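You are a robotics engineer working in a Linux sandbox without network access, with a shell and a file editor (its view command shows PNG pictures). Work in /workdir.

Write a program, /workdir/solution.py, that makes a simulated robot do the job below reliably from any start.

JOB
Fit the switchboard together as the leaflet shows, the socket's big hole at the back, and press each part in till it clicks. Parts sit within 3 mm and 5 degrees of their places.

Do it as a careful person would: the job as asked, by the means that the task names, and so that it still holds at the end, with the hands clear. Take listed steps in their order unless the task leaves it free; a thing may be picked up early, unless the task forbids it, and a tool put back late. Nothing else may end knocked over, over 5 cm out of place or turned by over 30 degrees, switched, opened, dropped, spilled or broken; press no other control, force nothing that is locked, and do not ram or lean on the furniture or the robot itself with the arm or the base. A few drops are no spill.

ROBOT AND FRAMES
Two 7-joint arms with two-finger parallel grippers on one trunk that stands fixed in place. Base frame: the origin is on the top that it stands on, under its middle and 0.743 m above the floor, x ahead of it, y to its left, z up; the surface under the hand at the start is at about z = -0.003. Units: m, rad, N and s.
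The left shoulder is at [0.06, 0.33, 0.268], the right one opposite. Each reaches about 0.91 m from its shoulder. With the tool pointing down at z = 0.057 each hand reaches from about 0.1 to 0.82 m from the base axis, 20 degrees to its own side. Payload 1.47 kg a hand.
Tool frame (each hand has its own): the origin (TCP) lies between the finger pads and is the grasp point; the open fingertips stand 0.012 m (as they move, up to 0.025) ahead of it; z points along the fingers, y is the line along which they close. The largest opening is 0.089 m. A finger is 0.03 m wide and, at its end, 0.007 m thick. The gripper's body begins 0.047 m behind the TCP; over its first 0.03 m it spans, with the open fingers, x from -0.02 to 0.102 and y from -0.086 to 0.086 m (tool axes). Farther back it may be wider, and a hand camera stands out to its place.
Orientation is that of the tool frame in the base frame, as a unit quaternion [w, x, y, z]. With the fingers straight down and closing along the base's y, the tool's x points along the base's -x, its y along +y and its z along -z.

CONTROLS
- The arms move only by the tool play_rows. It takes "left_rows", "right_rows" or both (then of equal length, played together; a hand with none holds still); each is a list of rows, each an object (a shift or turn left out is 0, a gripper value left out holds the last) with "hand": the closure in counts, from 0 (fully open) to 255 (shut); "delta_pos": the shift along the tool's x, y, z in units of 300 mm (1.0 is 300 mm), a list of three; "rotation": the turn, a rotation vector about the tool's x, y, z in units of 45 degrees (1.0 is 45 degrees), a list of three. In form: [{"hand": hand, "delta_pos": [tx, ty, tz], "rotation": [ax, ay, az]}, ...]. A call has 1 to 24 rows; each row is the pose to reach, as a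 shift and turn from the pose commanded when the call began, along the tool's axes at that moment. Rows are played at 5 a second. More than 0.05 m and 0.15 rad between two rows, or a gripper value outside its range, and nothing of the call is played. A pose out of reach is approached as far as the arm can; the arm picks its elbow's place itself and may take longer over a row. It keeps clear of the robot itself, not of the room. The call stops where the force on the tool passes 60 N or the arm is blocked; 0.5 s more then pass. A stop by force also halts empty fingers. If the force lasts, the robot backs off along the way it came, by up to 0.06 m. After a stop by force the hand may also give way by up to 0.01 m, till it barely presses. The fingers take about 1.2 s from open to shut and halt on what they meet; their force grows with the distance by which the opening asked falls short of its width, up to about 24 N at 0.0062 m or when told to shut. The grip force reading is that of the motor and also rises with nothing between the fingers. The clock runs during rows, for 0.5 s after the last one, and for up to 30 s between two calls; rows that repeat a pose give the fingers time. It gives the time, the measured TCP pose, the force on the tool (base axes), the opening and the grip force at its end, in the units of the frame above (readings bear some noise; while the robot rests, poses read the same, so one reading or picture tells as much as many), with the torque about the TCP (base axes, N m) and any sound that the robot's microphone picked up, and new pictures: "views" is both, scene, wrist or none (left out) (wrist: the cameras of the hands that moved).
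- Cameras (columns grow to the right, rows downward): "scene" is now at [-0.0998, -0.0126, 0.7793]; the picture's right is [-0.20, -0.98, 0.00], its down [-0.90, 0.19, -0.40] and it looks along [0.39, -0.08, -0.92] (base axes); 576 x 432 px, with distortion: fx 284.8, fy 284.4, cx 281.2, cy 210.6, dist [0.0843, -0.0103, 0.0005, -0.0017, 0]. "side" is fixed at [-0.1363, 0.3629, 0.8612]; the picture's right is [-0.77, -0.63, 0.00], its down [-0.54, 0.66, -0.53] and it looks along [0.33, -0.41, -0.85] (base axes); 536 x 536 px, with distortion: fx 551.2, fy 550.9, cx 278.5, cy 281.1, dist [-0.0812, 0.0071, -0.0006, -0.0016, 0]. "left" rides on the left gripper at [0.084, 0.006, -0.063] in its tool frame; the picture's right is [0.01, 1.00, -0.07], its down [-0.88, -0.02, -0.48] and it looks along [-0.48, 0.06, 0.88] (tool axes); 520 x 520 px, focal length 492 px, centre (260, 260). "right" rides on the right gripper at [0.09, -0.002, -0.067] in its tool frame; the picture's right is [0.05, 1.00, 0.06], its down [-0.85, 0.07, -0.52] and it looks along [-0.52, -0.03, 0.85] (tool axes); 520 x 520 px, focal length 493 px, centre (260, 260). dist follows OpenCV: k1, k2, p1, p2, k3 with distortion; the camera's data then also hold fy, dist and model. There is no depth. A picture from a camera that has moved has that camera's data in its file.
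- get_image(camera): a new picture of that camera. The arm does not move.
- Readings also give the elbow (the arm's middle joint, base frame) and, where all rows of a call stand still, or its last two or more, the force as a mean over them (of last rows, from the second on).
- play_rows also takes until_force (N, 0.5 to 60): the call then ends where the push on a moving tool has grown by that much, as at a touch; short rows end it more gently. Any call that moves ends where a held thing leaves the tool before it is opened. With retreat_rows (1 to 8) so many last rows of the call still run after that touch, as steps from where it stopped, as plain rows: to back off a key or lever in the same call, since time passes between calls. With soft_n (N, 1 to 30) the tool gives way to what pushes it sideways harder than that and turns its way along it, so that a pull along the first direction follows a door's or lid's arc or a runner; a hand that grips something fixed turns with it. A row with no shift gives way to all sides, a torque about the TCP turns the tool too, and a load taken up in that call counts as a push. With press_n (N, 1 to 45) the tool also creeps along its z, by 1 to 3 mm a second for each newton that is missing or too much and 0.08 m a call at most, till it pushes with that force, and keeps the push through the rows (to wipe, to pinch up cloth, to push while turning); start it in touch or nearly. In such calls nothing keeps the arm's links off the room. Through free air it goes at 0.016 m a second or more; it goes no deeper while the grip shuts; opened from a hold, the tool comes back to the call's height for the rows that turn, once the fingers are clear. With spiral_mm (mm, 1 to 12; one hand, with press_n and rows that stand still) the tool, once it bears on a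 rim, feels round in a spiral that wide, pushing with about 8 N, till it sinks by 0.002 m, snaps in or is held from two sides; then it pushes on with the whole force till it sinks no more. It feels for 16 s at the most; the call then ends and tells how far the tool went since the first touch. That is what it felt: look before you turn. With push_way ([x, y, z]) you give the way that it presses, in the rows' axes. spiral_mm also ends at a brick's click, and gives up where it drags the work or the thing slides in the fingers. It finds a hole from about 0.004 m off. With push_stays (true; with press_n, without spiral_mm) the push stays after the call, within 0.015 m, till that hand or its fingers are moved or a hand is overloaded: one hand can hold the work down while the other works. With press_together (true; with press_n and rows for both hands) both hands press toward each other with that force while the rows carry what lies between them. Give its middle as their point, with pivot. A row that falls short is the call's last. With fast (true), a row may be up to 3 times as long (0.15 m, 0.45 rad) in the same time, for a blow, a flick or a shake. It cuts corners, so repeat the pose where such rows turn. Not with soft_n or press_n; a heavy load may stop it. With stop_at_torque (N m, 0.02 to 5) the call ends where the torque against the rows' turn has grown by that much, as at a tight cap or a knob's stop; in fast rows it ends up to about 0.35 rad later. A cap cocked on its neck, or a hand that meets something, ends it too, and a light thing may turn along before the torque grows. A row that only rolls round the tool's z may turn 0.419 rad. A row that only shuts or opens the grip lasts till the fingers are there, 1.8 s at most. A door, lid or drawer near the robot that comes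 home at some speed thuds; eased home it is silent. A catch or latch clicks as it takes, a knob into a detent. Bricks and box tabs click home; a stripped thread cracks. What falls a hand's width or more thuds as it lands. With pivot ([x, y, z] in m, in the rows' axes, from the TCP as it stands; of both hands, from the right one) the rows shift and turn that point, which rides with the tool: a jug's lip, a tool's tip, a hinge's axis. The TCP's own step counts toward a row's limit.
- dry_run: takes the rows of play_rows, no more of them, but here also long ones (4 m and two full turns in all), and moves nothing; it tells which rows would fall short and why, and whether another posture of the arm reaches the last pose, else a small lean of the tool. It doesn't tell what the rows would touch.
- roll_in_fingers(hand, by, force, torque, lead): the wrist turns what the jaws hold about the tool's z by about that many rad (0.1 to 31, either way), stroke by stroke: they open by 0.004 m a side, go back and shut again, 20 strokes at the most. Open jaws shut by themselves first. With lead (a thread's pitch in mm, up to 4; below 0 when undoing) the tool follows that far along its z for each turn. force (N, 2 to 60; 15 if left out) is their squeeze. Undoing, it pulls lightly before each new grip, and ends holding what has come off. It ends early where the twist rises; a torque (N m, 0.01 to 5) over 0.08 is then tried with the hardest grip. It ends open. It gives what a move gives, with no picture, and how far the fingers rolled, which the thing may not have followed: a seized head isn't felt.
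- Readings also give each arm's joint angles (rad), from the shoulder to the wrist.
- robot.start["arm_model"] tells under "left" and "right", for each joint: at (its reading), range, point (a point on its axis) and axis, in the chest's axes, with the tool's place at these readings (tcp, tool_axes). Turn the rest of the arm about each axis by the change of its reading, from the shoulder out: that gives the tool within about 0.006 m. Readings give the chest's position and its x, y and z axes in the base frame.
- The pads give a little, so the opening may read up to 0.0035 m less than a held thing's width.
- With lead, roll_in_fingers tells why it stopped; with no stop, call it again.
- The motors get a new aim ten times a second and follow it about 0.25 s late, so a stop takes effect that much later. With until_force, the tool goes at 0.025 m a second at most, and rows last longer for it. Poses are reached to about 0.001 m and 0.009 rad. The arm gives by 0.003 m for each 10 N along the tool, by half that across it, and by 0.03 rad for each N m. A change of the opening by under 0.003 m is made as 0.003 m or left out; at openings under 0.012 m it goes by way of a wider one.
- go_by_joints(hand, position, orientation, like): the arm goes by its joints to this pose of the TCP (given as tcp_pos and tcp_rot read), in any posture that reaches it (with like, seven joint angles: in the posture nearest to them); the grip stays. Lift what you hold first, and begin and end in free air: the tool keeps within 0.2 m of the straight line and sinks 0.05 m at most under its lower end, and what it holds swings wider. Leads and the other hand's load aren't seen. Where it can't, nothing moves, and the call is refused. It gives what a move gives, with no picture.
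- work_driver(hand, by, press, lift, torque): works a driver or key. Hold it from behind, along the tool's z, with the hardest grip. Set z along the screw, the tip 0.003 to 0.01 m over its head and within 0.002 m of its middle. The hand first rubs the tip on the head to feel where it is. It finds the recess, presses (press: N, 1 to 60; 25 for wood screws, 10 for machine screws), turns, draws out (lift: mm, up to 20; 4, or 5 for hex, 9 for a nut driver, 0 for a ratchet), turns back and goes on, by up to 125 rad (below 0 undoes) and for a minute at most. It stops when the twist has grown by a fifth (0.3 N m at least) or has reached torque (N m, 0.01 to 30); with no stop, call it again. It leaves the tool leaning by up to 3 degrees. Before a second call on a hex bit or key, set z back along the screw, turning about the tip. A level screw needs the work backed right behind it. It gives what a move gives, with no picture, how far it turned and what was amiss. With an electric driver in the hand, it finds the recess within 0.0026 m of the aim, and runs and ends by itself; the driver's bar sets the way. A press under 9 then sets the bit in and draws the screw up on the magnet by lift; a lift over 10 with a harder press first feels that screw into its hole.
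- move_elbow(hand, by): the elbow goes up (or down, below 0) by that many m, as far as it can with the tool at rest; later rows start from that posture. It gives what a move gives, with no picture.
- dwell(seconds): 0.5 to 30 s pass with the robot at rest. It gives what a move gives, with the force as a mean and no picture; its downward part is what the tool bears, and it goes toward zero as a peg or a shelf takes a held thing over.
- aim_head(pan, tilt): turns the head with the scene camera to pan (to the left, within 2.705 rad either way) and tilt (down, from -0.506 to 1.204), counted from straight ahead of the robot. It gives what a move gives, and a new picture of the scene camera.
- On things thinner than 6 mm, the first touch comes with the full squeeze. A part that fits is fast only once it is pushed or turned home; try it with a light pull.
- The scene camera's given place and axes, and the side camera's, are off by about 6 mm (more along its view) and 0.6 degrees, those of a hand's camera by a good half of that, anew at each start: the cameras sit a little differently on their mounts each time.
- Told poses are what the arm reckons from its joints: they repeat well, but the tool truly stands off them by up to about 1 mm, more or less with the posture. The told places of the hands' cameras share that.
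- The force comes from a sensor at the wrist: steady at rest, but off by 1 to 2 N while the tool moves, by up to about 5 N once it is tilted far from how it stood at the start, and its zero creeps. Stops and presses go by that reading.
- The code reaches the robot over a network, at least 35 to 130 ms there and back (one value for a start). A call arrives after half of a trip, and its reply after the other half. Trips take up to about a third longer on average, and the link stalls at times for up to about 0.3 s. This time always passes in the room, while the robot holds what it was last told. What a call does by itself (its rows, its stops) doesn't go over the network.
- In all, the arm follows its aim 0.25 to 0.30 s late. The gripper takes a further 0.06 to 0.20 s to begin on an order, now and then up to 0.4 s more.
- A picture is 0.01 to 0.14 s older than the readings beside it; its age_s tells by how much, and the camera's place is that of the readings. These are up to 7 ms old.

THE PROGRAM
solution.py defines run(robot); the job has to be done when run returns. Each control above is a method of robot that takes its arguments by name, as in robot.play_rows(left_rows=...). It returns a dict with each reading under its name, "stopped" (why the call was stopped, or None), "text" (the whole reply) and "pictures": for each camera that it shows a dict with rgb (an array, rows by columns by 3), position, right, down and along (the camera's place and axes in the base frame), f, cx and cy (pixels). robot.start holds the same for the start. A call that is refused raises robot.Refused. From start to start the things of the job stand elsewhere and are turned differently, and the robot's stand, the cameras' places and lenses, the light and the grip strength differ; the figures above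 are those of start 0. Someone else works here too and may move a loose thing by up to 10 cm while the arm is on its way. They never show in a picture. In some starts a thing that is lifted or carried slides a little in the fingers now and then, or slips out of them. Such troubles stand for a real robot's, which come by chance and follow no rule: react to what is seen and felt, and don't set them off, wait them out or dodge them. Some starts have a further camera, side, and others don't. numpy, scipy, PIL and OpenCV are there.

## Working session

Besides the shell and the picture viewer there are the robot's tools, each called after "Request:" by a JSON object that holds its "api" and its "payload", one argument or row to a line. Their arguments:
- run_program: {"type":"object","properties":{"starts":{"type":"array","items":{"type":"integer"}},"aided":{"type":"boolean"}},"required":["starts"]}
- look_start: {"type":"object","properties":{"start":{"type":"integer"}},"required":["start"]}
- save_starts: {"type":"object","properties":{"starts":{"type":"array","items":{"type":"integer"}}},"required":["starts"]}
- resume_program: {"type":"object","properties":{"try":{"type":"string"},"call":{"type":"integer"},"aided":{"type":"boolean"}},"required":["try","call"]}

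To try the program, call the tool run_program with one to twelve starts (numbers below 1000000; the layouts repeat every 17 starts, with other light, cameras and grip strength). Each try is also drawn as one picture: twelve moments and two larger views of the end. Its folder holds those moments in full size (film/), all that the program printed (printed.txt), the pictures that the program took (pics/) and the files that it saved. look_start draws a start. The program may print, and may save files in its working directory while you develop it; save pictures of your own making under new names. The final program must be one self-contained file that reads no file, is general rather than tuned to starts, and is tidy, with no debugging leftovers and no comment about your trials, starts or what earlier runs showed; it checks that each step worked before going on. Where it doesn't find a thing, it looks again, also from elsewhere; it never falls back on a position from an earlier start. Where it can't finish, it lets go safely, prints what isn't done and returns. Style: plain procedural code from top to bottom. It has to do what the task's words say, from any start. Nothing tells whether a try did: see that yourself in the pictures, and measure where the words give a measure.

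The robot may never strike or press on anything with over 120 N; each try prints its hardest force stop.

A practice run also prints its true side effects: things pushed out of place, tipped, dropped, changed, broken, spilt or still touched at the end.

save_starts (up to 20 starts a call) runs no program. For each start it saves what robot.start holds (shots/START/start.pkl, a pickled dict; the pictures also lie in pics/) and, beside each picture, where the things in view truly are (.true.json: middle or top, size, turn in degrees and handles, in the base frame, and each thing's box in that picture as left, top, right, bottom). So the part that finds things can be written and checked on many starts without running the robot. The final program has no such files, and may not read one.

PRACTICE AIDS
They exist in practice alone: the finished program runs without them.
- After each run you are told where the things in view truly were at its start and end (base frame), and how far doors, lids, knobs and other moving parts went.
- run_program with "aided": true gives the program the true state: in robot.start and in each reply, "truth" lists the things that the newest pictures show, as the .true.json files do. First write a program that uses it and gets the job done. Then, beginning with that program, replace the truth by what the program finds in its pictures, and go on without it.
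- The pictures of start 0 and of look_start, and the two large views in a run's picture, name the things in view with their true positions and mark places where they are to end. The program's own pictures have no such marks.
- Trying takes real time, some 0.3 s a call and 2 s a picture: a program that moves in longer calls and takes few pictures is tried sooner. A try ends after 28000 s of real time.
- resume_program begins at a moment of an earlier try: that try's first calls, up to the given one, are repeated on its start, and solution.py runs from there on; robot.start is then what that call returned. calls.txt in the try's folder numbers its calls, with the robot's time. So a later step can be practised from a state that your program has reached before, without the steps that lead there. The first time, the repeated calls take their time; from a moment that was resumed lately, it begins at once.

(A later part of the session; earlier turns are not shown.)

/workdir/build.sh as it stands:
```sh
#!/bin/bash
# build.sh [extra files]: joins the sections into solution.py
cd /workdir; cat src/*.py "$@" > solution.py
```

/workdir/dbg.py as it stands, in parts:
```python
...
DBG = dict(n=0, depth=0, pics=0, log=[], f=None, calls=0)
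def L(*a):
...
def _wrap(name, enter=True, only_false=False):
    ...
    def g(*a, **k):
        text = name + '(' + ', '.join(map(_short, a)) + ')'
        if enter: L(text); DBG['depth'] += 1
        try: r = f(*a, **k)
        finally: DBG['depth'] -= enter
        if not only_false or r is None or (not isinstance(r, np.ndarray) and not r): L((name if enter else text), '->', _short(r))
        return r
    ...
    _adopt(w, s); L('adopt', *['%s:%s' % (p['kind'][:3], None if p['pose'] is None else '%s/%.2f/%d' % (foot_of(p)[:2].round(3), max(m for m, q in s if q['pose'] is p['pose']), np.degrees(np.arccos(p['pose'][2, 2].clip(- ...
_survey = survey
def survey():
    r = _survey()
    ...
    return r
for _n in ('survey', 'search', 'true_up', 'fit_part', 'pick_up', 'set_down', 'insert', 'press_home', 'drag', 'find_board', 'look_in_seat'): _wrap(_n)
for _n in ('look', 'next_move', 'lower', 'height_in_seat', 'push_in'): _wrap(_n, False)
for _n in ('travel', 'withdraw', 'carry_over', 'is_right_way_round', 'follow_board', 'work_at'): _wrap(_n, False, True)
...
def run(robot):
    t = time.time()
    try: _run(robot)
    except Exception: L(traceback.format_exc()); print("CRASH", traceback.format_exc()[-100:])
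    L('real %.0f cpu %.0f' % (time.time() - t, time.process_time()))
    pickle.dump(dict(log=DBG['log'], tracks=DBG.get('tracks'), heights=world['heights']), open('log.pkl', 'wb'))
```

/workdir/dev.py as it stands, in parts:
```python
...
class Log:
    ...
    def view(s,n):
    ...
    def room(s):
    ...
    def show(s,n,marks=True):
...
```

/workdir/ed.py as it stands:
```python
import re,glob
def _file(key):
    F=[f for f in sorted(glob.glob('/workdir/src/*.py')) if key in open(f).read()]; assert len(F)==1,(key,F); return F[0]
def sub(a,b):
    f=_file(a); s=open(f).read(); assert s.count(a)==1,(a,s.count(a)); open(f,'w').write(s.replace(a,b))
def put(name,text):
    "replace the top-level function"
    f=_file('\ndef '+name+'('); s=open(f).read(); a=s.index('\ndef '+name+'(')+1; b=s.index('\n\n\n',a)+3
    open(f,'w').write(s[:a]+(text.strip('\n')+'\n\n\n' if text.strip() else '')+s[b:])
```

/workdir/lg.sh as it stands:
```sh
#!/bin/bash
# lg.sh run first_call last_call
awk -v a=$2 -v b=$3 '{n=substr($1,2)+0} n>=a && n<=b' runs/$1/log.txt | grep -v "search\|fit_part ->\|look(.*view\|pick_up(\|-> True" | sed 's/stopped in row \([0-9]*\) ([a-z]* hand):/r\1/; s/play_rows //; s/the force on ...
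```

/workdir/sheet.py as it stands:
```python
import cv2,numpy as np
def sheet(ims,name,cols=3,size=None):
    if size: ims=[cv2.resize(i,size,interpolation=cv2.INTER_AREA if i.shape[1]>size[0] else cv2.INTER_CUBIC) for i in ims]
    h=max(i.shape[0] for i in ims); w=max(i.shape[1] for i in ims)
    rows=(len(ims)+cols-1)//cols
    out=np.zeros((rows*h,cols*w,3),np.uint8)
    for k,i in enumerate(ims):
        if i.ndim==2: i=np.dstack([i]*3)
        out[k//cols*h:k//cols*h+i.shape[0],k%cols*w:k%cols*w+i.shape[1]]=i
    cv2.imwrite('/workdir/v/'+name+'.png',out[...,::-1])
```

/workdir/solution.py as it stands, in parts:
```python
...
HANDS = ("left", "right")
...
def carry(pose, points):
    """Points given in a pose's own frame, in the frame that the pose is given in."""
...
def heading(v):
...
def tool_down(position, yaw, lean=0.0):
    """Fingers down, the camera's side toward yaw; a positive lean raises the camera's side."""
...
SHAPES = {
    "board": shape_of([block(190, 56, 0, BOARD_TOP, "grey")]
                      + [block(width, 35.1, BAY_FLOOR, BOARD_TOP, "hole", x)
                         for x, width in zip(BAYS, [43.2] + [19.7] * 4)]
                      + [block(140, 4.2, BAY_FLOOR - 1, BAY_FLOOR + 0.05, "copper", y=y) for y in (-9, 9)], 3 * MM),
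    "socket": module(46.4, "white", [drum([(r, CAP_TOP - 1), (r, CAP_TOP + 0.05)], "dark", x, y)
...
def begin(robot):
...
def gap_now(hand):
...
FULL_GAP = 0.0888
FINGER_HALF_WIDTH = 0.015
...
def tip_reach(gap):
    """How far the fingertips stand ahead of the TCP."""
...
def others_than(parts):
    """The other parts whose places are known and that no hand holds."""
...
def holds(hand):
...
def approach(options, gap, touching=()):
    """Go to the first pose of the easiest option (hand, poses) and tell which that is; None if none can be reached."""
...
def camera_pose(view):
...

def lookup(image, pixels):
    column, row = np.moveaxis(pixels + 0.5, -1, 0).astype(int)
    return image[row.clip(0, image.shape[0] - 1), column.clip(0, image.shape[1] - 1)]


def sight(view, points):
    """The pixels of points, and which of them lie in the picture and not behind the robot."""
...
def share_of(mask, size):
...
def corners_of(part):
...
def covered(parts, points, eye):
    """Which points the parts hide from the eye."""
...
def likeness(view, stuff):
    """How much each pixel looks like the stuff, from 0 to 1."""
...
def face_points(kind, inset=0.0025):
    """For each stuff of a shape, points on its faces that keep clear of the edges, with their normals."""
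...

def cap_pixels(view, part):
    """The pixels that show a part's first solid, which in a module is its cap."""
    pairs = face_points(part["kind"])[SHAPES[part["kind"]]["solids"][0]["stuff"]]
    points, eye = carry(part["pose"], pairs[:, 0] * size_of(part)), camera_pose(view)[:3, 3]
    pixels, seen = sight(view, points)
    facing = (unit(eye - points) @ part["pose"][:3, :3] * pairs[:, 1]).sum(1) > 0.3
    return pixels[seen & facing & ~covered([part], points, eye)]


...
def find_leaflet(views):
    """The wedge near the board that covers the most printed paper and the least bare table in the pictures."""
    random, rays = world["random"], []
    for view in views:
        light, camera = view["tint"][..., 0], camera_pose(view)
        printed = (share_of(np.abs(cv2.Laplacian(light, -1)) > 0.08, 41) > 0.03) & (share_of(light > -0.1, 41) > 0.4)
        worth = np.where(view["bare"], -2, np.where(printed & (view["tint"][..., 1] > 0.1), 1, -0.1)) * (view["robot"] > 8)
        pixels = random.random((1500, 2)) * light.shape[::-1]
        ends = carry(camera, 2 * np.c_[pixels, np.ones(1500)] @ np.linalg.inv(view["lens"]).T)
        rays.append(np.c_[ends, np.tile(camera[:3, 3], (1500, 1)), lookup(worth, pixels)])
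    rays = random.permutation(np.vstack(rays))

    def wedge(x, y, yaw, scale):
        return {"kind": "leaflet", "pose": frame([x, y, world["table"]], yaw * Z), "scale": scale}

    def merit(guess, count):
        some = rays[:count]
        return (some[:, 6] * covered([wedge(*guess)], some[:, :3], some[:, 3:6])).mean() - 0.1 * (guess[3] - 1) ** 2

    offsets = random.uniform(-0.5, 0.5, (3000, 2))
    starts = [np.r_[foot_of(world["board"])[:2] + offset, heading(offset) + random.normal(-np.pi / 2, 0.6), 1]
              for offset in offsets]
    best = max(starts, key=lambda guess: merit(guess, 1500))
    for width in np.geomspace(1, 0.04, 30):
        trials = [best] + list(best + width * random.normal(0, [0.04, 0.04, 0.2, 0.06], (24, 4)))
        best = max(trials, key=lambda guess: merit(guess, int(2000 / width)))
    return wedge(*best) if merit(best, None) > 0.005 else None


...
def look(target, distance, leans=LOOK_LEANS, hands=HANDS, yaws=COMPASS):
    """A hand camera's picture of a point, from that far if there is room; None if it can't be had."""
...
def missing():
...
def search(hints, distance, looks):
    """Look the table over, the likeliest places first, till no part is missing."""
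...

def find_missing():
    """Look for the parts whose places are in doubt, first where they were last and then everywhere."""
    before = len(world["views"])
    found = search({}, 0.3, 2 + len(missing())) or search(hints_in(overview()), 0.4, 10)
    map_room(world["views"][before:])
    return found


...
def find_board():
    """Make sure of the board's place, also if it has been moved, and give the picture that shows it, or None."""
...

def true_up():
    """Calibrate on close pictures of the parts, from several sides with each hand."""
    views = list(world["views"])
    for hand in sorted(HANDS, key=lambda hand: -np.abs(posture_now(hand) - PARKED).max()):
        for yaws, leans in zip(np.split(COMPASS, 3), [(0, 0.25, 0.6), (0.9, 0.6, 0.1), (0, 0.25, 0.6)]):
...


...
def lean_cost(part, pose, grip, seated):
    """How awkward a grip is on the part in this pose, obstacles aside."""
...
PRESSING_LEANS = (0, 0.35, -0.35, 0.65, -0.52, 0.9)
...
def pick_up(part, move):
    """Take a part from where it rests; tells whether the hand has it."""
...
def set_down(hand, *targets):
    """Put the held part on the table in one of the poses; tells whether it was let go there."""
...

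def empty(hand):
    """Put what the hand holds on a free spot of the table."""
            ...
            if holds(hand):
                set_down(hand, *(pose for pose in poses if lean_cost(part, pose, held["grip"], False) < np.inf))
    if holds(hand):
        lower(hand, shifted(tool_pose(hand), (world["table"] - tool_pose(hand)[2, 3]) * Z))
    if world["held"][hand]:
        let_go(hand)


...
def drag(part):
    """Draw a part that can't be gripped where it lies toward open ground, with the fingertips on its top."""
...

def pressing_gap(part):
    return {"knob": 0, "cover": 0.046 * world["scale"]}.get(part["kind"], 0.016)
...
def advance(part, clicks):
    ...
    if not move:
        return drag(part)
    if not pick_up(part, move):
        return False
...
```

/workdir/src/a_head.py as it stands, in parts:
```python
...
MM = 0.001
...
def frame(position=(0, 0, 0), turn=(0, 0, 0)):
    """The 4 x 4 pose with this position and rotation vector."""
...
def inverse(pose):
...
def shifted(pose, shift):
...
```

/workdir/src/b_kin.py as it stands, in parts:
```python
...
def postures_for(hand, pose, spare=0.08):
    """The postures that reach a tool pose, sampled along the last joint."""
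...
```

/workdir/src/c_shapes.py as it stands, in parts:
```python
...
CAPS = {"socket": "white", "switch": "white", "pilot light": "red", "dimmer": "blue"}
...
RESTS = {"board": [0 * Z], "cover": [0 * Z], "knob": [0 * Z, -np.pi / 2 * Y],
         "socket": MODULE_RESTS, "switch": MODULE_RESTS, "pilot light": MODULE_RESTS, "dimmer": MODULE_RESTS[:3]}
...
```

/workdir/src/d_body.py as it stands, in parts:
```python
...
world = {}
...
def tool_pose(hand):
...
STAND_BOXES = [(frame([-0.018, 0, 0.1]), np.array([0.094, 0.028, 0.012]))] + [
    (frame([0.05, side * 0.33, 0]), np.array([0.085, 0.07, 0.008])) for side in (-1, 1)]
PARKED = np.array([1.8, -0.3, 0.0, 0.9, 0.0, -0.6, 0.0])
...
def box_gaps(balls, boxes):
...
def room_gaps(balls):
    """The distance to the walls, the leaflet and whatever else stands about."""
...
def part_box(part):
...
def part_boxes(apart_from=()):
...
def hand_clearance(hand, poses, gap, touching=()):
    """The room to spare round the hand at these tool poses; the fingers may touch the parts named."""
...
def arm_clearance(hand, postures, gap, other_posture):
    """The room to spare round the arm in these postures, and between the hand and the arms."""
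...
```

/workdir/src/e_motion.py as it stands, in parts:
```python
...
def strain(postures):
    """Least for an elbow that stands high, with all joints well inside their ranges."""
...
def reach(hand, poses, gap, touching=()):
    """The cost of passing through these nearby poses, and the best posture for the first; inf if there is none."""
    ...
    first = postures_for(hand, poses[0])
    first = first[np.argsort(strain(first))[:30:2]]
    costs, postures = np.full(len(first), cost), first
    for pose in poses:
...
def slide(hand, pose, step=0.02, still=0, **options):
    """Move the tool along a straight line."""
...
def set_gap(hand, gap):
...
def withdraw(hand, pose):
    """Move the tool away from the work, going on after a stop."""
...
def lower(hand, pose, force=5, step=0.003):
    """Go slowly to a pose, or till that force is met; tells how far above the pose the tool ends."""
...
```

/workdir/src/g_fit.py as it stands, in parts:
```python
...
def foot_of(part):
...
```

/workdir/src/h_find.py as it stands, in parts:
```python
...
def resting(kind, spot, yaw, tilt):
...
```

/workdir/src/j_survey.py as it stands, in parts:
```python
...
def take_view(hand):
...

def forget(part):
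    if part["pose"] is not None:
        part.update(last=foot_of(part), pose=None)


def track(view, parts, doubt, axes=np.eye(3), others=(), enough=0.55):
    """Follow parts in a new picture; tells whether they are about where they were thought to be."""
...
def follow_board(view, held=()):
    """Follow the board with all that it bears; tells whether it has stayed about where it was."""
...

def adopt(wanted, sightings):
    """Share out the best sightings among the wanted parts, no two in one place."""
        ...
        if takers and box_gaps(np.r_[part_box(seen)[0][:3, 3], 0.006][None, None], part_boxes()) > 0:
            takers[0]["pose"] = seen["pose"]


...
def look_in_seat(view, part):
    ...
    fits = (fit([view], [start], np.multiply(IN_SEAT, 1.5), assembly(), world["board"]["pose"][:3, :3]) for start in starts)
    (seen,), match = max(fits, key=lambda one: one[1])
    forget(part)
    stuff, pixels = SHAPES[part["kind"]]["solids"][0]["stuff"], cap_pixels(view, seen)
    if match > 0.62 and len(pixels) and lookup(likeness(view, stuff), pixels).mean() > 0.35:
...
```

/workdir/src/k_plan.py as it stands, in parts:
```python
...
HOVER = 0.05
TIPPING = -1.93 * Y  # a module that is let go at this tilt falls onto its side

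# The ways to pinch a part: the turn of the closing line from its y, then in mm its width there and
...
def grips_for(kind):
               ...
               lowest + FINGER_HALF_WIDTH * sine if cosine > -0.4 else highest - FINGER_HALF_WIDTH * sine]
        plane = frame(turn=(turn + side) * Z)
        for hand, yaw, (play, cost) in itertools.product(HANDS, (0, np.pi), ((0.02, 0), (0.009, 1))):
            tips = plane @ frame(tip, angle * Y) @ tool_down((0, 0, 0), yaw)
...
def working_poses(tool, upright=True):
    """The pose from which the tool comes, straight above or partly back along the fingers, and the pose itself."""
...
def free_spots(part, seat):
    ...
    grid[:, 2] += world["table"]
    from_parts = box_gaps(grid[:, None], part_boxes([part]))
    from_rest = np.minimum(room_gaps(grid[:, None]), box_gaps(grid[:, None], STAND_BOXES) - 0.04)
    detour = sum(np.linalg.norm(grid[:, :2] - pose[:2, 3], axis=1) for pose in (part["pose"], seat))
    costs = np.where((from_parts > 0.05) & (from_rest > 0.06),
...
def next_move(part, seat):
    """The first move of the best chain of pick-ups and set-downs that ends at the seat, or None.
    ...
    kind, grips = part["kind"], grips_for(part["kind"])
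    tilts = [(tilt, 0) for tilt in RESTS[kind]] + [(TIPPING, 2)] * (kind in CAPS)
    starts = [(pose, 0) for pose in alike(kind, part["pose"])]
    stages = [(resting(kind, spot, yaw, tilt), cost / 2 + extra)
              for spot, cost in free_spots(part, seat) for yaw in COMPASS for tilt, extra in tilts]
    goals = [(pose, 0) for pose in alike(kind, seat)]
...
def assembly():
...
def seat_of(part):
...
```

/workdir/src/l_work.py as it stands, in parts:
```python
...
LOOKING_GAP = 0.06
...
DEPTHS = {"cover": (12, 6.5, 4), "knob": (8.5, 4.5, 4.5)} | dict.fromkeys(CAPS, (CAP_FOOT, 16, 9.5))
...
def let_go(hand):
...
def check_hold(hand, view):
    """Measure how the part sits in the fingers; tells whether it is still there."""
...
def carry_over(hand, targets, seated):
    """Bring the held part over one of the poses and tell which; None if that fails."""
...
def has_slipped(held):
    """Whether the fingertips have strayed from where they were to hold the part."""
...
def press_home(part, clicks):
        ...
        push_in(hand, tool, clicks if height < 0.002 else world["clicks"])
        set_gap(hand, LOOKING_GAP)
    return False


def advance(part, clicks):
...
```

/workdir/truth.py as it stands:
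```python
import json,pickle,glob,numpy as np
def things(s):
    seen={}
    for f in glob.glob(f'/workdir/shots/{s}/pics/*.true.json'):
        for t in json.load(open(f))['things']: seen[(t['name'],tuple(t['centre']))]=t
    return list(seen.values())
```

```bash
cd /workdir && export OMP_NUM_THREADS=1 && cat > t24.py <<'E'
from dev import *
ims=[]
for run,n in (('017_start6',17),('017_start16',27)):
    l=Log(run); ims.append(l.show(n,False)); l.view(n+1); l.room()
    print(run, [(p['kind'],None if p['pose'] is None else foot_of(p)[:2].round(3)) for p in world['parts']])
sheet(ims,'a',2)
E
python t24.py; ./lg.sh 017_start6 78 87; ./lg.sh 017_start16 150 163
```

```text
017_start6 [('board', array([ 0.241, -0.144])), ('socket', array([ 0.235, -0.097])), ('switch', None), ('switch', array([ 0.416, -0.327])), ('pilot light', array([ 0.119, -0.162])), ('dimmer', array([0.209, 0.025])), ('cover', array([ 0.326, -0.054])), ('knob', array([ 0.208, -0.279]))]
017_start16 [('board', array([0.19 , 0.093])), ('socket', array([0.192, 0.139])), ('switch', array([0.191, 0.105])), ('switch', None), ('pilot light', array([0.242, 0.325])), ('dimmer', array([0.166, 0.253])), ('cover', array([0.282, 0.045])), ('knob', array([ 0.344, -0.104]))]
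[81 171] adopt swi:[0.408 0.096]/0.82/82
[81 171] next_move(switch, [ 0.2396 -0.1325 0.004 ]) -> None
[81 171] drag(switch)
[85 184] ! {'uf': 2} r20 F [0.4119, 0.0939, 0.0444] [-0.3, 0.5, 0.8] 0.016 
[85 184] lower(left, [0.4131 0.0931 0.0364], 2, 0.0010) -> 0.0080
[86 187] ! {'press_n': 3} [0.3687, 0.1183, 0.0363] [-0.4, -0.2, 0.0] 0.016 
[152 305] track v26 board 2 m0.85 mm [-0.2 0. -0. ] deg [0. 0. 0.] 
[152 305] track v26 switch 1 m0.85 mm [-0.5 -0.2 -6.9] deg [-0.7 2.1 -0.1] 
[152 305] height_in_seat(view26, switch) -> 0.0014
[152 305] fit_part(switch)
[157 312] adopt swi:[ 0.084 -0.076]/0.84/82
[157 312] next_move(switch, [0.1894 0.0821 0.0033]) -> None
[157 312] drag(switch)
[161 325] ! {'uf': 2} r20 F [0.0848, -0.0751, 0.0433] [-0.4, -0.8, -0.3] 0.016 
[161 325] lower(right, [ 0.0831 -0.0758 0.0351], 2, 0.0010) -> 0.0082
[162 328] ! {'press_n': 3} [0.1277, -0.1003, 0.041] [-0.8, -0.8, -0.3] 0.016 
```

View /workdir/v/a.png

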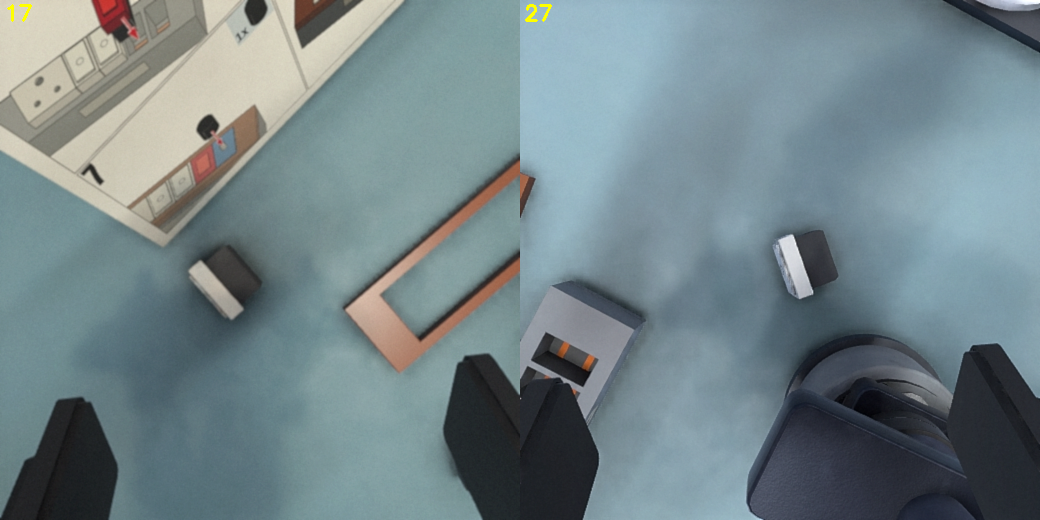

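```bash
cd /workdir && for d in runs/01[127]_start*; do awk -v d=${d#runs/} '/fit_part\(/{k=$3 $4} /held thing left|thud/{ if ($0 !~ /until_force/) print d, k, $1, $4, $NF}' $d/log.txt; done | cut -c1-100; cat truth.py | head -30
```

```text
011_start3 fit_part(socket) [68 play_rows 0.0348
012_start2 fit_part(switch) [142 play_rows 0.0168
012_start2 fit_part(switch) [164 go_by_joints 0.0281
017_start0 fit_part(socket) [77 play_rows 0.016
017_start0 fit_part(pilotlight) [208 play_rows 0.016
017_start1 fit_part(socket) [77 play_rows 0.0288
017_start1 fit_part(switch) [174 play_rows 0.0152
017_start1 fit_part(switch) [209 play_rows 0.0164
017_start1 fit_part(pilotlight) [262 play_rows 0.0161
017_start1 fit_part(cover) [344 play_rows 0.0471
017_start10 fit_part(switch) [134 play_rows 0.0164
017_start10 fit_part(pilotlight) [235 play_rows 0.0157
017_start10 fit_part(cover) [290 go_by_joints 0.0428
017_start16 fit_part(cover) [409 play_rows 0.0445
017_start2 fit_part(cover) [333 play_rows 0.0452
017_start3 fit_part(socket) [88 play_rows 0.0159
017_start9 fit_part(switch) [208 play_rows 0.0157
017_start9 fit_part(pilotlight) [284 play_rows 0.0163
017_start9 fit_part(cover) [365 go_by_joints 0.048
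import json,pickle,glob,numpy as np
def things(s):
    seen={}
    for f in glob.glob(f'/workdir/shots/{s}/pics/*.true.json'):
        for t in json.load(open(f))['things']: seen[(t['name'],tuple(t['centre']))]=t
    return list(seen.values())
```

```bash
cd /workdir && for d in runs/01[127]_start*; do awk -v d=${d#runs/} '/fit_part\(/{k=$3 $4} /pick_up -> False|carry_over.*None/{ print d, k, $1, $3}' $d/log.txt; done | cut -c1-70 | head -40; ./lg.sh 017_start10 284 300 170; ./lg.sh 017_start9 362 378 170
```

```text
011_start0 partin if [target],
011_start1 partin if [target],
011_start15 partin if [target],
011_start2 partin if [target],
011_start3 fit_part(socket) [50 pick_up
011_start3 fit_part(socket) [69 pick_up
011_start3 fit_part(socket) [82 pick_up
011_start5 partin if [target],
011_start6 partin if [target],
011_start9 partin if [target],
012_start0 fit_part(switch) [208 pick_up
012_start0 fit_part(switch) [246 carry_over(right,
012_start0 fit_part(switch) [294 carry_over(right,
012_start0 fit_part(switch) [342 carry_over(right,
012_start0 fit_part(switch) [390 carry_over(right,
012_start0 fit_part(switch) [438 carry_over(right,
012_start0 fit_part(switch) [486 carry_over(right,
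012_start0 fit_part(switch) [534 carry_over(right,
012_start0 fit_part(switch) [559 carry_over(right,
012_start1 fit_part(socket) [83 pick_up
012_start1 fit_part(socket) [105 pick_up
012_start1 fit_part(socket) [159 pick_up
012_start1 fit_part(socket) [220 pick_up
012_start1 fit_part(socket) [275 pick_up
012_start2 fit_part(socket) [79 pick_up
012_start2 fit_part(switch) [166 carry_over(right,
017_start1 fit_part(socket) [78 pick_up
017_start1 fit_part(knob) [365 pick_up
017_start10 fit_part(cover) [291 carry_over(right,
017_start13 fit_part(switch) [186 pick_up
017_start16 fit_part(switch) [204 carry_over(right,
017_start16 fit_part(cover) [331 pick_up
017_start2 fit_part(pilotlight) [210 pick_up
017_start3 fit_part(socket) [54 pick_up
017_start7 fit_part(switch) [218 pick_up
017_start7 fit_part(switch) [246 pick_up
017_start7 fit_part(switch) [285 carry_over(right,
017_start8 fit_part(switch) [92 pick_up
017_start8 fit_part(switch) [111 pick_up
017_start8 fit_part(switch) [124 pick_up
[285 525] track v44 cover 1 m0.78 mm [ 0.8 -0.1 0.6] deg [ 0. 0. -0.1] 
[287 530] lower(right, [ 0.4352 -0.3812 0.0142]) -> -0.0003
[289 533] insert(right, [ 0.306 -0.0824 0.0223])
[290 536] ! go_by_joints {} stopped (right hand): the held thing left the tool [0.31, -0.0853, 0.0961] [0.5, 0.1, 0.1] 0.0428 
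[291 537] carry_over(right, [1], True) -> None
[291 537] insert -> False
[293 540] find_board()
[297 545] track v45 board 6 m0.89 mm [0. 0. 0.1] deg [ 0. 0. -0.] 
[297 545] find_board -> view45
[297 545] look_in_seat(view45, cover)
[297 545] look_in_seat -> None
[300 551] track v46 knob 1 m0.95 mm [-0. 0.6 -0. ] deg [ 0. 0. -0.2] 
[300 551] adopt cov:[ 0.347 -0.129]/0.80/0
[300 551] next_move(cover, [ 0.3054 -0.0819 0.0224]) -> None
[300 551] drag(cover)
[362 669] ! {'uf': 5} r12 F [0.3981, -0.3345, 0.0601] [0.7, 0.1, 0.2] 0.0602 
[362 669] lower(right, [ 0.398 -0.3347 0.0504]) -> 0.0097
[363 670] insert -> False
[363 670] set_down(right, [ 0.31 -0.46 -0.0067], [ 0.31 -0.46 -0.0067], [ 0.31 -0.46 -0.0067], [ 0.31 -0.46 -0.0067], [ 0.31 -0.46 -0.0067], [ 0.31 -0.46 -0.0067], [ 0.31
[365 674] ! go_by_joints {} stopped (right hand): the held thing left the tool [0.3114, -0.4585, 0.0669] [0.2, 0.1, 0.5] 0.048 
[365 674] carry_over(right, [24], False) -> None
[365 674] set_down -> False
[367 678] find_board()
[371 682] track v59 board 6 m0.87 mm [0. 0. 0.1] deg [0. 0. 0.] 
[371 682] find_board -> view59
[371 682] look_in_seat(view59, cover)
[371 682] look_in_seat -> None
[374 689] track v60 knob 1 m0.93 mm [ 0.2 0.1 -0. ] deg [ 0. 0. -0.] 
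[374 689] adopt cov:[ 0.31 -0.457]/0.81/0
[374 689] next_move(cover, [ 0.3974 -0.3338 0.0278]) -> move(right n1 w60 lean 0/0 to [ 0.397 -0.334])
[378 698] track v61 cover 1 m0.70 mm [ 0.2 -0.1 -0. ] deg [ 0. 0. -0.] 
```

```bash
cd /workdir && ./lg.sh 017_start16 195 206 150; echo; ./lg.sh 017_start7 274 287 150; ./lg.sh 017_start10 300 330 130 | grep -v track
```

```text
[200 399] track v32 switch 1 m0.89 mm [0. 0.7 0.1] deg [ 0. -0. 0.1] 
[202 403] lower(right, [ 0.2515 -0.0832 0.0201]) -> 0.0003
[204 406] insert(right, [0.1894 0.0821 0.0033])
[204 406] carry_over(right, [1], True) -> None
[204 406] insert -> False
[204 406] set_down(right, [ 0.25 -0.12 -0.009], [ 0.25 -0.12 -0.009], [ 0.25 -0.12 -0.0006], [ 0.25 -0.12 -0.009], [ 0.25 -0.12 -0.009], [ 0.25 -0.12 

[277 535] adopt swi:[ 0.238 -0.115]/0.93/82
[277 535] next_move(switch, [0.1739 0.0591 0.0111]) -> move(right n1 w42 lean 55/-28 to [0.174 0.059])
[281 540] track v56 switch 1 m0.92 mm [ 0.6 0.4 -0. ] deg [ 0. 0. -0.2] 
[283 545] lower(right, [ 0.2496 -0.134 0.0266]) -> 0.0000
[285 548] insert(right, [0.1739 0.0591 0.0111])
[285 548] carry_over(right, [1], True) -> None
[285 548] insert -> False
[285 548] set_down(right, [ 0.25 -0.1 -0.0024], [ 0.25 -0.1 -0.0024], [ 0.25 -0.1 0.0068], [ 0.25 -0.1 -0.0024], [ 0.25 -0.1 -0.0024], [ 0.25 -0.1 0.0
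[300 551] adopt cov:[ 0.347 -0.129]/0.80/0
[300 551] next_move(cover, [ 0.3054 -0.0819 0.0224]) -> None
[300 551] drag(cover)
[304 563] ! {'uf': 2} r24 F [0.3469, -0.1291, 0.015] [0.5, 0.0, 0.5] 0.0452 
[304 563] lower(right, [ 0.347 -0.1286 0.0143], 2, 0.0010) -> 0.0007
[305 566] ! {'press_n': 3} [0.3721, -0.1716, 0.0148] [-1.1, 1.2, 3.5] 0.0455 
[310 572] adopt cov:[ 0.37 -0.167]/0.88/0
[310 572] next_move(cover, [ 0.3054 -0.0819 0.0224]) -> move(right n1 w55 lean 0/0 to [ 0.305 -0.082])
[316 583] lower(right, [ 0.3694 -0.1672 0.0142]) -> -0.0002
[318 586] insert(right, [ 0.3054 -0.0819 0.0224])
[323 595] ! {'uf': 5} r14 F [0.306, -0.0821, 0.0466] [0.5, 0.9, 0.4] 0.0553 
[323 595] lower(right, [ 0.3059 -0.082 0.0452]) -> 0.0014
[325 598] press_home(cover, 5)
[329 602] height_in_seat(view50, cover) -> 0.0013
```

```bash
cd /workdir && export OMP_NUM_THREADS=1 && cat > t25.py <<'E'
from dev import *
for run,n in (('017_start7',56),('017_start16',32)):
    l=Log(run); v=l.view(n); l.room()
    part=next(p for p in world['parts'][1:] if not p.get('fitted'))
    m=next_move(part,seat_of(part)); g=m['grip']; h=g['hand']
    P=working_poses(m['to']@g['tool'],True)
    print(run,m['seats'],g['opening'],hand_clearance(h,np.array(P),g['opening'],[part]+assembly()),[arm_clearance(h,postures_for(h,p),g['opening'],PARKED).max() for p in P],[len(postures_for(h,p)) for p in P],reach(h,P,g['opening'],[part]+assembly()))
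    print([round(reach(h,[p@frame(np.random.normal(0,.0005,3),np.random.normal(0,.003,3)) for p in P],g['opening'],[part]+assembly())[0],2) for _ in range(12)])
E
python t25.py
```

```text
017_start7 True 0.062077689308457557 [0.0377 0.0209] [np.float64(0.06436204583399673), np.float64(0.06372794230630376)] [279, 367] (np.float64(0.3139176955651085), array([ 1.3272, -0.1737, -0.005 ,  2.7633,  1.0541,  0.2068,  1.74  ]))
[np.float64(inf), np.float64(0.55), np.float64(0.53), np.float64(inf), np.float64(0.54), np.float64(0.38), np.float64(inf), np.float64(inf), np.float64(0.65), np.float64(inf), np.float64(0.75), np.float64(inf)]
017_start16 True 0.05871312560062257 [0.0403 0.0318] [np.float64(0.06407522023660182), np.float64(0.06339068972049523)] [299, 435] (np.float64(0.5213401770961273), array([ 0.4884, -0.0796,  0.9002,  2.6725,  1.2552,  0.1226,  1.8   ]))
[np.float64(0.56), np.float64(0.52), np.float64(0.54), np.float64(0.48), np.float64(0.53), np.float64(0.55), np.float64(0.47), np.float64(0.44), np.float64(0.47), np.float64(inf), np.float64(0.44), np.float64(0.53)]
```

```bash
cd /workdir && export OMP_NUM_THREADS=1 && cat > e1.py <<'E'
from ed import *
sub('''    first = first[np.argsort(strain(first))[:30:2]]
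''','''    order = np.argsort(strain(first))
    first = first[np.r_[order[:20:2], order[20:120:10]]]
''')
# spiral, knob's wrong end
put('insert','''
def feel_in(hand, tool, kind):
    """Lower the held part toward its seat, feeling for the way in; tells how far above it the part ends."""
    _, entered, safe = np.multiply(DEPTHS[kind], MM * world["scale"])
    height = lower(hand, tool, step=0.002)
    if safe < height < entered:
        lower(hand, tool, 20, MM)
    elif height > entered and kind not in CAPS:
        slide(hand, world["aim"][hand], still=1, press_n=9, spiral_mm=3, push_way=(-tool[2, :3]).tolist())
    return tool_pose(hand)[2, 3] - tool[2, 3]


def insert(hand, target):
    """Set the held part into its seat; tells whether it was let go there."""
    held, on_board = world["held"][hand], inverse(world["board"]["pose"]) @ target
    part = held["part"]
    rim, entered, _ = np.multiply(DEPTHS[part["kind"]], MM * world["scale"])
    if carry_over(hand, [target], True) is None:
        return False
    for aside in (0 * X, 0 * X, X, -X):
        view = take_view(hand)
        if not check_hold(hand, view) or has_slipped(held) or not follow_board(view, [part]):
            return False
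        tool = world["board"]["pose"] @ frame(1.5 * MM * aside) @ on_board @ inverse(held["in_hand"])
        slide(hand, shifted(tool, (rim + 0.016) * Z), 0.01, still=1)
        if feel_in(hand, tool, part["kind"]) < entered:
            let_go(hand)
            return True
        withdraw(hand, shifted(tool, (rim + 0.02) * Z))
    part["hole up"] = part["kind"] == "knob"
    return False
''')
put('forget','''
def forget(part):
    if part["pose"] is not None:
        top = part["pose"][:3, 2] * (-1 if part.pop("hole up", False) else 1)
        part.update(last=foot_of(part), top=top, pose=None)
''')
sub('''            takers[0]["pose"] = seen["pose"]
''','''            upended = seen["kind"] == "knob" and seen["pose"][:3, 2] @ takers[0].get("top", Z) < 0
            takers[0]["pose"] = end_for_end(seen) if upended else seen["pose"]
''')
sub('''def adopt(wanted, sightings):''','''def end_for_end(knob):
    """A knob's outline doesn't show which end is its top; this is the other pose that it may be in."""
    return knob["pose"] @ frame(2 * part_box(knob)[1] * Z, np.pi * Y)


def adopt(wanted, sightings):''')
sub('''TIPPING = -1.93 * Y  # a module that is let go at this tilt falls onto its side
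''','''
# Let go at one of these tilts, from so many mm up, a part falls onto its side or its foot.
TIPPINGS = {"cover": [], "knob": [(-2.05 * Y, 3), (-0.49 * Y, 3)]} | dict.fromkeys(CAPS, [(-1.93 * Y, 0)])
''')
sub('''        plane = frame(turn=(turn + side) * Z)
''','''        if kind == "knob" and angle > 1:
            tip = (lowest + highest) / 2 * Z - 1.5 * MM * np.array([sine, 0, cosine])
        plane = frame(turn=(turn + side) * Z)
''')
sub('''    tilts = [(tilt, 0) for tilt in RESTS[kind]] + [(TIPPING, 2)] * (kind in CAPS)
''','''    tilts = [(tilt, 0, 0) for tilt in RESTS[kind]] + [(tilt, rise, 2) for tilt, rise in TIPPINGS[kind]]
''')
sub('''    stages = [(resting(kind, spot, yaw, tilt), cost / 2 + extra)
              for spot, cost in free_spots(part, seat) for yaw in COMPASS for tilt, extra in tilts]''',
'''    stages = [(shifted(resting(kind, spot, yaw, tilt), rise * MM * Z), cost / 2 + extra)
              for spot, cost in free_spots(part, seat) for yaw in COMPASS for tilt, rise, extra in tilts]''')
sub('''    from_parts = box_gaps(grid[:, None], part_boxes([part]))
    from_rest = np.minimum(room_gaps(grid[:, None]), box_gaps(grid[:, None], STAND_BOXES) - 0.04)
''','''    overhang = max(part_box(part)[1][0] - 0.04, 0)
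    from_parts = box_gaps(grid[:, None], part_boxes([part])) - overhang
    from_rest = np.minimum(room_gaps(grid[:, None]), box_gaps(grid[:, None], STAND_BOXES) - 0.04) - overhang
''')
sub('''        set_gap(hand, LOOKING_GAP)
    return False''','''        set_gap(hand, LOOKING_GAP)
        if world["clicks"] > clicks:
            part["pose"] = seat_of(part)
    return False''')
sub('''    (seen,), match = max(fits, key=lambda one: one[1])
    forget(part)
''','''    inside = [(seen, match) for (seen,), match in fits
              if (np.abs((inverse(seat_of(part)) @ seen["pose"])[:3, 3]) < [0.004, 0.004, 0.017]).all()]
    seen, match = max(inside, key=lambda one: one[1], default=(starts[0], 0))
    forget(part)
''')
E
python e1.py && python t25.py | cut -c1-250; cat t8.py; cat exp_truth.py
```

```text
017_start7 True 0.062077689308457557 [0.0377 0.0209] [np.float64(0.06436204583399673), np.float64(0.06372794230630376)] [279, 367] (np.float64(0.3139176955651085), array([ 1.3272, -0.1737, -0.005 ,  2.7633,  1.0541,  0.2068,  1.74  ]))
[np.float64(0.32), np.float64(0.78), np.float64(0.53), np.float64(0.87), np.float64(0.3), np.float64(0.63), np.float64(0.77), np.float64(0.83), np.float64(0.66), np.float64(0.35), np.float64(0.51), np.float64(0.77)]
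017_start16 True 0.05871312560062257 [0.0403 0.0318] [np.float64(0.06407522023660182), np.float64(0.06339068972049523)] [299, 435] (np.float64(0.5213401770961273), array([ 0.4884, -0.0796,  0.9002,  2.6725,  1.2552,  0.1226,  1.8   ]))
[np.float64(0.46), np.float64(0.84), np.float64(0.5), np.float64(0.89), np.float64(0.88), np.float64(0.51), np.float64(0.51), np.float64(0.84), np.float64(0.53), np.float64(0.53), np.float64(0.51), np.float64(0.47)]
from dev import *
for s in range(17):
    r=Fake(); r.start=pickle.load(open(f'shots/{s}/start.pkl','rb')); begin(r)
    try: from_truth(things(s),True)
    except IndexError: print(s,'no board'); continue
    out=[]
    for p in world['parts'][1:]:
        t=time.time(); m=next_move(p,seat_of(p)); dt=time.time()-t
        ln=lambda T:round(np.degrees(np.arctan2((T@m['grip']['tool'])[2,0],-(T@m['grip']['tool'])[2,2])))
        o=p['kind'][:3]+(f" {m['grip']['hand'][0]}{m['moves']} {ln(m['from'])}/{ln(m['to'])}" if m else f' NONE')
        p['pose']=seat_of(p); p['fitted']=True
        pl=next((lean for lean in (0, 0.35, -0.35, 0.65, -0.52, 0.9) if min(reach(h,working_poses(P),LOOKING_GAP,assembly())[0] for h in HANDS for P in pressing_poses(p,lean))<np.inf),'NOPRESS')
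        out.append(o+(f' P{pl}' if pl else '')+(' %.0fs'%dt if dt>5 else ''))
    print(s,' | '.join(out))
KIND={'switchboard back':'board','socket module':'socket','switch module':'switch','pilot light module':'pilot light','dimmer module':'dimmer','cover plate':'cover','dimmer knob':'knob'}
def true_pose(t):
    k=KIND[t['name']]; c=SHAPES[k]['corners']*world['scale']
    return frame(t['centre'],np.radians(t['yaw'])*Z)@frame(turn=-np.radians(82.75 if t['tilt']==83 else t['tilt'])*Y)@frame(-(c.min(0)+c.max(0))/2)
def from_truth(T,tall=False):
    b=[t for t in T if t['name']=='switchboard back'][0]
    world['scale']=b['size'][0]/.19; world['table']=b['foot_top_z'][0]
    P=[dict(kind=KIND[t['name']],pose=true_pose(t)) for t in T if t['name'] in KIND]
    for p in P: p['pose']=shifted(p['pose'],(world['table']-carry(p['pose'],SHAPES[p['kind']]['corners']*world['scale'])[:,2].min())*Z)
    world['board']=[p for p in P if p['kind']=='board'][0]; world['parts']=[world['board']]
    for k,s in STEPS:
        c=[p for p in P if p['kind']==k and 'seat' not in p]
        if c: c[0]['seat']=s; world['parts'].append(c[0])
    G=np.stack(np.meshgrid(*[np.arange(n) for n in ROOM_CELLS],indexing='ij'),-1)*ROOM_CELL+ROOM_CORNER
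    occ=np.zeros(ROOM_CELLS,bool); occ[0,0,0]=True; world['walls']=[]
    for t in T:
        if t['name'] in KIND: continue
        F=frame(t['centre'],np.radians(t['yaw'])*Z); s=np.array(t['size']); L=carry(inverse(F),G)
        if 'leaflet' in t['name']:
            sg=np.sign(carry(inverse(F),world['board']['pose'][:3,3])[1])
            occ|=(abs(L)<s/2).all(-1)&(L[...,2]+s[2]/2<(s[1]/2-sg*L[...,1])*2.05)
            n=-sg*F[:2,1]
            if 'switch' in t['name']: world['walls'].append((n,n@F[:2,3]+s[1]/2))
        else:
            h=t['foot_top_z'][1]
            if 45<t['tilt']<135: s=np.array(sorted(s,key=lambda a:-abs(a-(h-t['foot_top_z'][0])))); s=np.array([.1,.1,0])
            occ|=(abs(L[...,:2])<s[:2]/2).all(-1)&(G[...,2]<(.22 if tall else h))
    world['room']=ndimage.distance_transform_edt(~occ)*ROOM_CELL-ROOM_CELL/2
```

```bash
cd /workdir && export OMP_NUM_THREADS=1 && cat > e2.py <<'E'
from ed import *
sub('''def cap_pixels(view, part):
    """The pixels that show a part's first solid, which in a module is its cap."""
    pairs = face_points(part["kind"])[SHAPES[part["kind"]]["solids"][0]["stuff"]]
''','''def cap_pixels(view, part, upward=-1.1):
    """The pixels that show a part's first solid, which in a module is its cap, where it faces that far upward."""
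    pairs = face_points(part["kind"])[SHAPES[part["kind"]]["solids"][0]["stuff"]]
    pairs = pairs[pairs[:, 1] @ part["pose"][2, :3] > upward]
''')
sub('''def lookup(image, pixels):''','''def far_points(view, pixels):
    """Points that lie well beyond the table on the pixels' lines of sight."""
    return carry(camera_pose(view), 2 * np.insert(pixels, 2, 1, axis=1) @ np.linalg.inv(view["lens"]).T)


def lookup(image, pixels):''')
sub('''        light, camera = view["tint"][..., 0], camera_pose(view)
''','''        light, eye = view["tint"][..., 0], camera_pose(view)[:3, 3]
''')
sub('''        ends = carry(camera, 2 * np.c_[pixels, np.ones(1500)] @ np.linalg.inv(view["lens"]).T)
        rays.append(np.c_[ends, np.tile(camera[:3, 3], (1500, 1)), lookup(worth, pixels)])
''','''        rays.append(np.c_[far_points(view, pixels), np.tile(eye, (1500, 1)), lookup(worth, pixels)])
''')
sub('''def true_up():''','''def strangeness(view):
    """For each pixel: 1 where it shows something unknown, -2 where it shows the table or a part's top, else 0."""
    parts, unknown = others_than([]), ~view["bare"] & (view["robot"] > 8)
    unknown[unknown] = ~covered(parts, far_points(view, np.argwhere(unknown)[:, ::-1]), camera_pose(view)[:3, 3])
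    image = ndimage.binary_opening(unknown, iterations=2) - 2.0 * (share_of(likeness(view, "table"), 5) > 0.6)
    for pixels in filter(len, (cap_pixels(view, part, 0.9) for part in parts)):
        tints = lookup(view["tint"], pixels)
        for pixel, odd in zip(pixels, np.linalg.norm(tints - np.median(tints, axis=0), axis=1) > 0.25):
            cv2.circle(image, pixel.round().astype(int).tolist(), 3, 1 if odd else -2, -1)
    return image


def stray_cloud(place):
    """Points that fill the biggest unknown thing near a place, as pictures from all round outline it."""
    looks = [look(place, 0.3, (0, -0.25, 0.2), HANDS, yaws) for yaws in np.split(COMPASS, 4)] + [look(place, 0.3)]
    views, grid = list(filter(None, looks)), np.mgrid[-48:49, -48:49, 1:30]
    points = grid.reshape(3, -1).T * 0.003 + [place[0], place[1], world["table"]]
    votes = np.zeros(len(points))
    for view in views:
        pixels, seen = sight(view, points)
        votes += lookup(strangeness(view), pixels) * (seen & ~covered(others_than([]), points, camera_pose(view)[:3, 3]))
    filled = (votes >= 3) & (room_gaps(np.insert(points, 3, 0, axis=1)[:, None]) > 0)
    labels = ndimage.label(ndimage.binary_dilation(filled.reshape(grid.shape[1:]), iterations=2))[0].ravel()
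    return points[filled & (labels == np.bincount(labels, filled).argmax())]


def true_up():''')
sub('''def pressing_gap(part):''','''def rough_grips(cloud):
    """Ways to pinch a cloud of points, the deepest and narrowest first: the opening, and tool poses to choose from."""
    pinches = []
    for yaw in np.arange(24) * np.pi / 24:
        middle = frame(cloud.mean(0), yaw * Z)
        along, across, _ = carry(inverse(middle), cloud).T
        low, high = np.percentile(across[np.abs(along) < 0.02], [1, 99])
        pinches.append((high - low, yaw, *carry(middle, (low + high) / 2 * Y)))
    for sink, (width, yaw, x, y, z) in itertools.product((0.009, 0.002, -0.005), sorted(pinches)):
        if width < FULL_GAP - 0.015:
            yield min(width + 0.025, FULL_GAP), [
                tool_down([x, y, max(z - sink, world["table"] + 0.003 + FINGER_HALF_WIDTH * abs(lean))], yaw + side, lean)
                @ frame(-tip_reach(width) * Z) for side in (0, np.pi) for lean in PRESSING_LEANS[:4]]


def fish_out(part, cloud):
    """Grab the part that fills a cloud of points, whichever way it lies, and put it down on open ground."""
    raised = cloud[:, 2].mean() > world["table"] + 0.025
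    for gap, tools in rough_grips(cloud):
        chosen = approach([(hand, working_poses(tool, raised)) for hand in HANDS for tool in tools], gap, [part])
        if chosen:
            break
    else:
        return False
    hand, (hover, tool) = chosen
    if part["pose"] is None:
        part["pose"] = frame(np.r_[cloud.mean(0)[:2], cloud[:, 2].min()], heading(tool[:3, 0]) * Z)
    lower(hand, tool)
    set_gap(hand, 0)
    world["held"][hand] = {"part": part, "grip": {"width": gap_now(hand), "opening": gap},
                           "in_hand": inverse(tool_pose(hand)) @ part["pose"]}
    withdraw(hand, hover)
    for spot, _ in free_spots(part, seat_of(part)):
        targets = [frame([*spot, world["table"]], yaw * Z) @ shifted(part["pose"], -foot_of(part)) for yaw in COMPASS]
        if not holds(hand) or carry_over(hand, targets, False) is not None:
            break
    put_down_here(hand)
    forget(part)
    return True


def fish_out_stray(part):
    """Look for a missing part on and against the others, and fish it out; tells whether there was one."""
    places = [part["last"]] + [foot_of(other) for other in others_than([]) if other["kind"] in ("board", "cover")]
    return any(len(cloud) > 40 and fish_out(part, cloud) for cloud in map(stray_cloud, places))


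def pressing_gap(part):''')
sub('''def empty(hand):''','''def put_down_here(hand):
    if holds(hand):
        lower(hand, shifted(tool_pose(hand), (world["table"] - tool_pose(hand)[2, 3]) * Z))
    if world["held"][hand]:
        let_go(hand)


def empty(hand):''')
sub('''                set_down(hand, *(pose for pose in poses if lean_cost(part, pose, held["grip"], False) < np.inf))
    if holds(hand):
        lower(hand, shifted(tool_pose(hand), (world["table"] - tool_pose(hand)[2, 3]) * Z))
    if world["held"][hand]:
        let_go(hand)
''','''                set_down(hand, *(pose for pose in poses if lean_cost(part, pose, held["grip"], False) < np.inf))
    put_down_here(hand)
''')
sub('''        return drag(part)
    if not pick_up''','''        outline = carry(part["pose"], SHAPES[part["kind"]]["points"] * world["scale"])
        return fish_out(part, outline) or drag(part)
    if not pick_up''')
sub('''        find_missing()
        if part["pose"] is None:
            return False
''','''        if not find_missing() and fish_out_stray(missing()[0]) and find_board():
            continue
        if part["pose"] is None:
            return False
''')
E
python e2.py && sed -i "s/'find_board', 'look_in_seat'): _wrap(_n)/'find_board', 'look_in_seat', 'fish_out', 'fish_out_stray'): _wrap(_n)/; s/'height_in_seat', 'push_in'): _wrap/'height_in_seat', 'push_in', 'feel_in'): _wrap/" dbg.py && python - <<'E'
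s=open('/workdir/dbg.py').read()
s=s.replace("_survey = survey\n","""_stray_cloud = stray_cloud
def stray_cloud(place):
    c = _stray_cloud(place); L('stray_cloud', place.round(3), len(c), *((c.mean(0), np.ptp(c, axis=0)) if len(c) else ()))
    DBG.setdefault('clouds', []).append((len(DBG['log']), place, c)); return c
_survey = survey
""").replace("tracks=DBG.get('tracks'),","tracks=DBG.get('tracks'), clouds=DBG.get('clouds'),").replace("text = name + '(' + ', '.join(map(_short, a)) + ')'","text = name + '(' + ', '.join(map(_short, a[:4])) + ')'")
open('/workdir/dbg.py','w').write(s)
E
cat > exp8.py <<'E'


def toss(part, support, rng):
    forget(part); find_missing()
    if part['pose'] is None: return False
    move = next_move(part, seat_of(part))
    if not move or not pick_up(part, move):
        for h in HANDS: empty(h)
        return False
    hand = move['grip']['hand']; held = world['held'][hand]
    top = corners_of(support)[:, 2].max()
    spot = carry(support['pose'], [rng.uniform(-.08, .08) * (0.5 if part['kind'] == 'cover' else 1), rng.uniform(-.028, .028), 0]); spot[2] = top - 0.035
    T = [frame(spot, y * Z) @ frame(turn=rng.normal(0, .15, 3)) @ shifted(part['pose'], -foot_of(part)) for y in COMPASS]
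    ok = approach([(hand, [shifted(t @ inverse(held['in_hand']), .06 * Z)]) for t in T], held['grip']['opening'])
    if not ok: empty(hand); return False
    L('TOSS', part['kind'], 'on', support['kind'])
    let_go(hand); forget(part); return True

def _run(robot):
    begin(robot); survey(); rng = np.random.default_rng(int(world['scale'] * 1e4))
    P = world['parts']; cover = P[6]
    for part, support in ((P[2], P[0]), (P[4], cover), (P[1], P[0]), (P[7], cover), (P[5], P[0]), (P[3], cover), (cover, P[0])):
        if support['pose'] is None or not toss(part, support, rng): continue
        for k in range(3):
            find_board()
            if search({}, 0.3, 2):
                L('FOUND', part['kind'], k); break
            if not fish_out_stray(missing()[0]): L('NOSTRAY'); return
        else: L('GAVEUP'); return
E
./build.sh dbg.py exp8.py && python -c "import ast;ast.parse(open('solution.py').read())" && python t8.py
```

```text
0 soc l1 0/0 | swi r1 -28/55 | swi r2 14/14 | pil r1 -28/55 | dim r1 -28/55 | cov r1 0/0 | kno r1 0/0
1 soc r1 -28/-28 | swi r2 0/0 | swi r1 -28/55 | pil r2 0/0 | dim r1 -28/55 | cov r1 0/0 | kno l1 14/14
2 soc l1 0/0 | swi l1 -28/55 | swi r1 -28/55 | pil l1 55/-28 | dim r1 55/-28 | cov l1 0/0 | kno l1 0/0
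3 soc r1 0/0 | swi r2 0/0 | swi r1 55/-28 | pil l2 -28/55 | dim l1 55/-28 | cov r1 0/0 | kno l1 -28/-28
4 soc r1 14/14 | swi r1 55/-28 | swi l2 0/0 | pil r2 0/0 | dim r2 0/0 | cov r1 0/0 | kno l1 0/0
5 soc r1 0/0 | swi r2 0/0 | swi l1 -28/55 | pil r2 0/0 | dim l1 55/-28 | cov r1 0/0 | kno l1 -14/-14
6 soc l1 -14/-14 | swi l1 55/-28 | swi r1 55/-28 | pil r1 -28/55 | dim r1 -28/55 | cov r1 0/0 | kno l1 0/0
7 soc r1 0/0 | swi r2 41/41 | swi r1 55/-28 | pil l1 -28/55 | dim r2 0/0 | cov r1 0/0 | kno r1 0/0
8 soc l1 28/28 | swi r2 -28/55 P0.35 | swi l2 -28/-28 P0.65 | pil l2 -28/55 | dim r2 0/0 | cov l1 0/0 P0.65 | kno l1 0/0
9 soc r1 -28/-28 | swi r1 -28/55 | swi r1 55/-28 | pil l1 -28/55 | dim r1 55/-28 | cov r1 0/0 | kno r1 0/0
10 soc l1 -14/-14 | swi r2 -14/-14 | swi l1 55/-28 | pil r2 28/28 | dim r1 55/-28 | cov r1 0/0 | kno r1 0/0
11 soc l1 0/0 | swi r2 14/14 | swi r2 0/0 | pil r1 55/-28 | dim r1 55/-28 | cov r1 0/0 | kno l1 0/0
12 soc r1 0/0 | swi l1 -28/55 | swi l1 -28/55 | pil l1 55/-28 | dim l2 -28/55 | cov r1 0/0 | kno r1 0/0
13 soc l1 0/0 | swi r2 -14/-14 | swi l1 55/-28 | pil l1 55/-28 | dim l1 55/-28 | cov l1 0/0 | kno l1 0/0
14 soc l1 0/0 | swi r2 0/0 | swi l1 55/-28 | pil l1 55/-28 | dim l1 55/-28 | cov r1 0/0 | kno l1 0/0
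15 soc r1 0/0 | swi r1 55/-28 | swi r2 0/0 | pil r1 -28/55 | dim r1 55/-28 | cov r1 0/0 | kno r1 0/0
16 soc r1 -14/-14 | swi NONE | swi r1 55/-28 | pil r1 -28/55 | dim r1 55/-28 | cov r1 0/0 | kno r1 0/0
```

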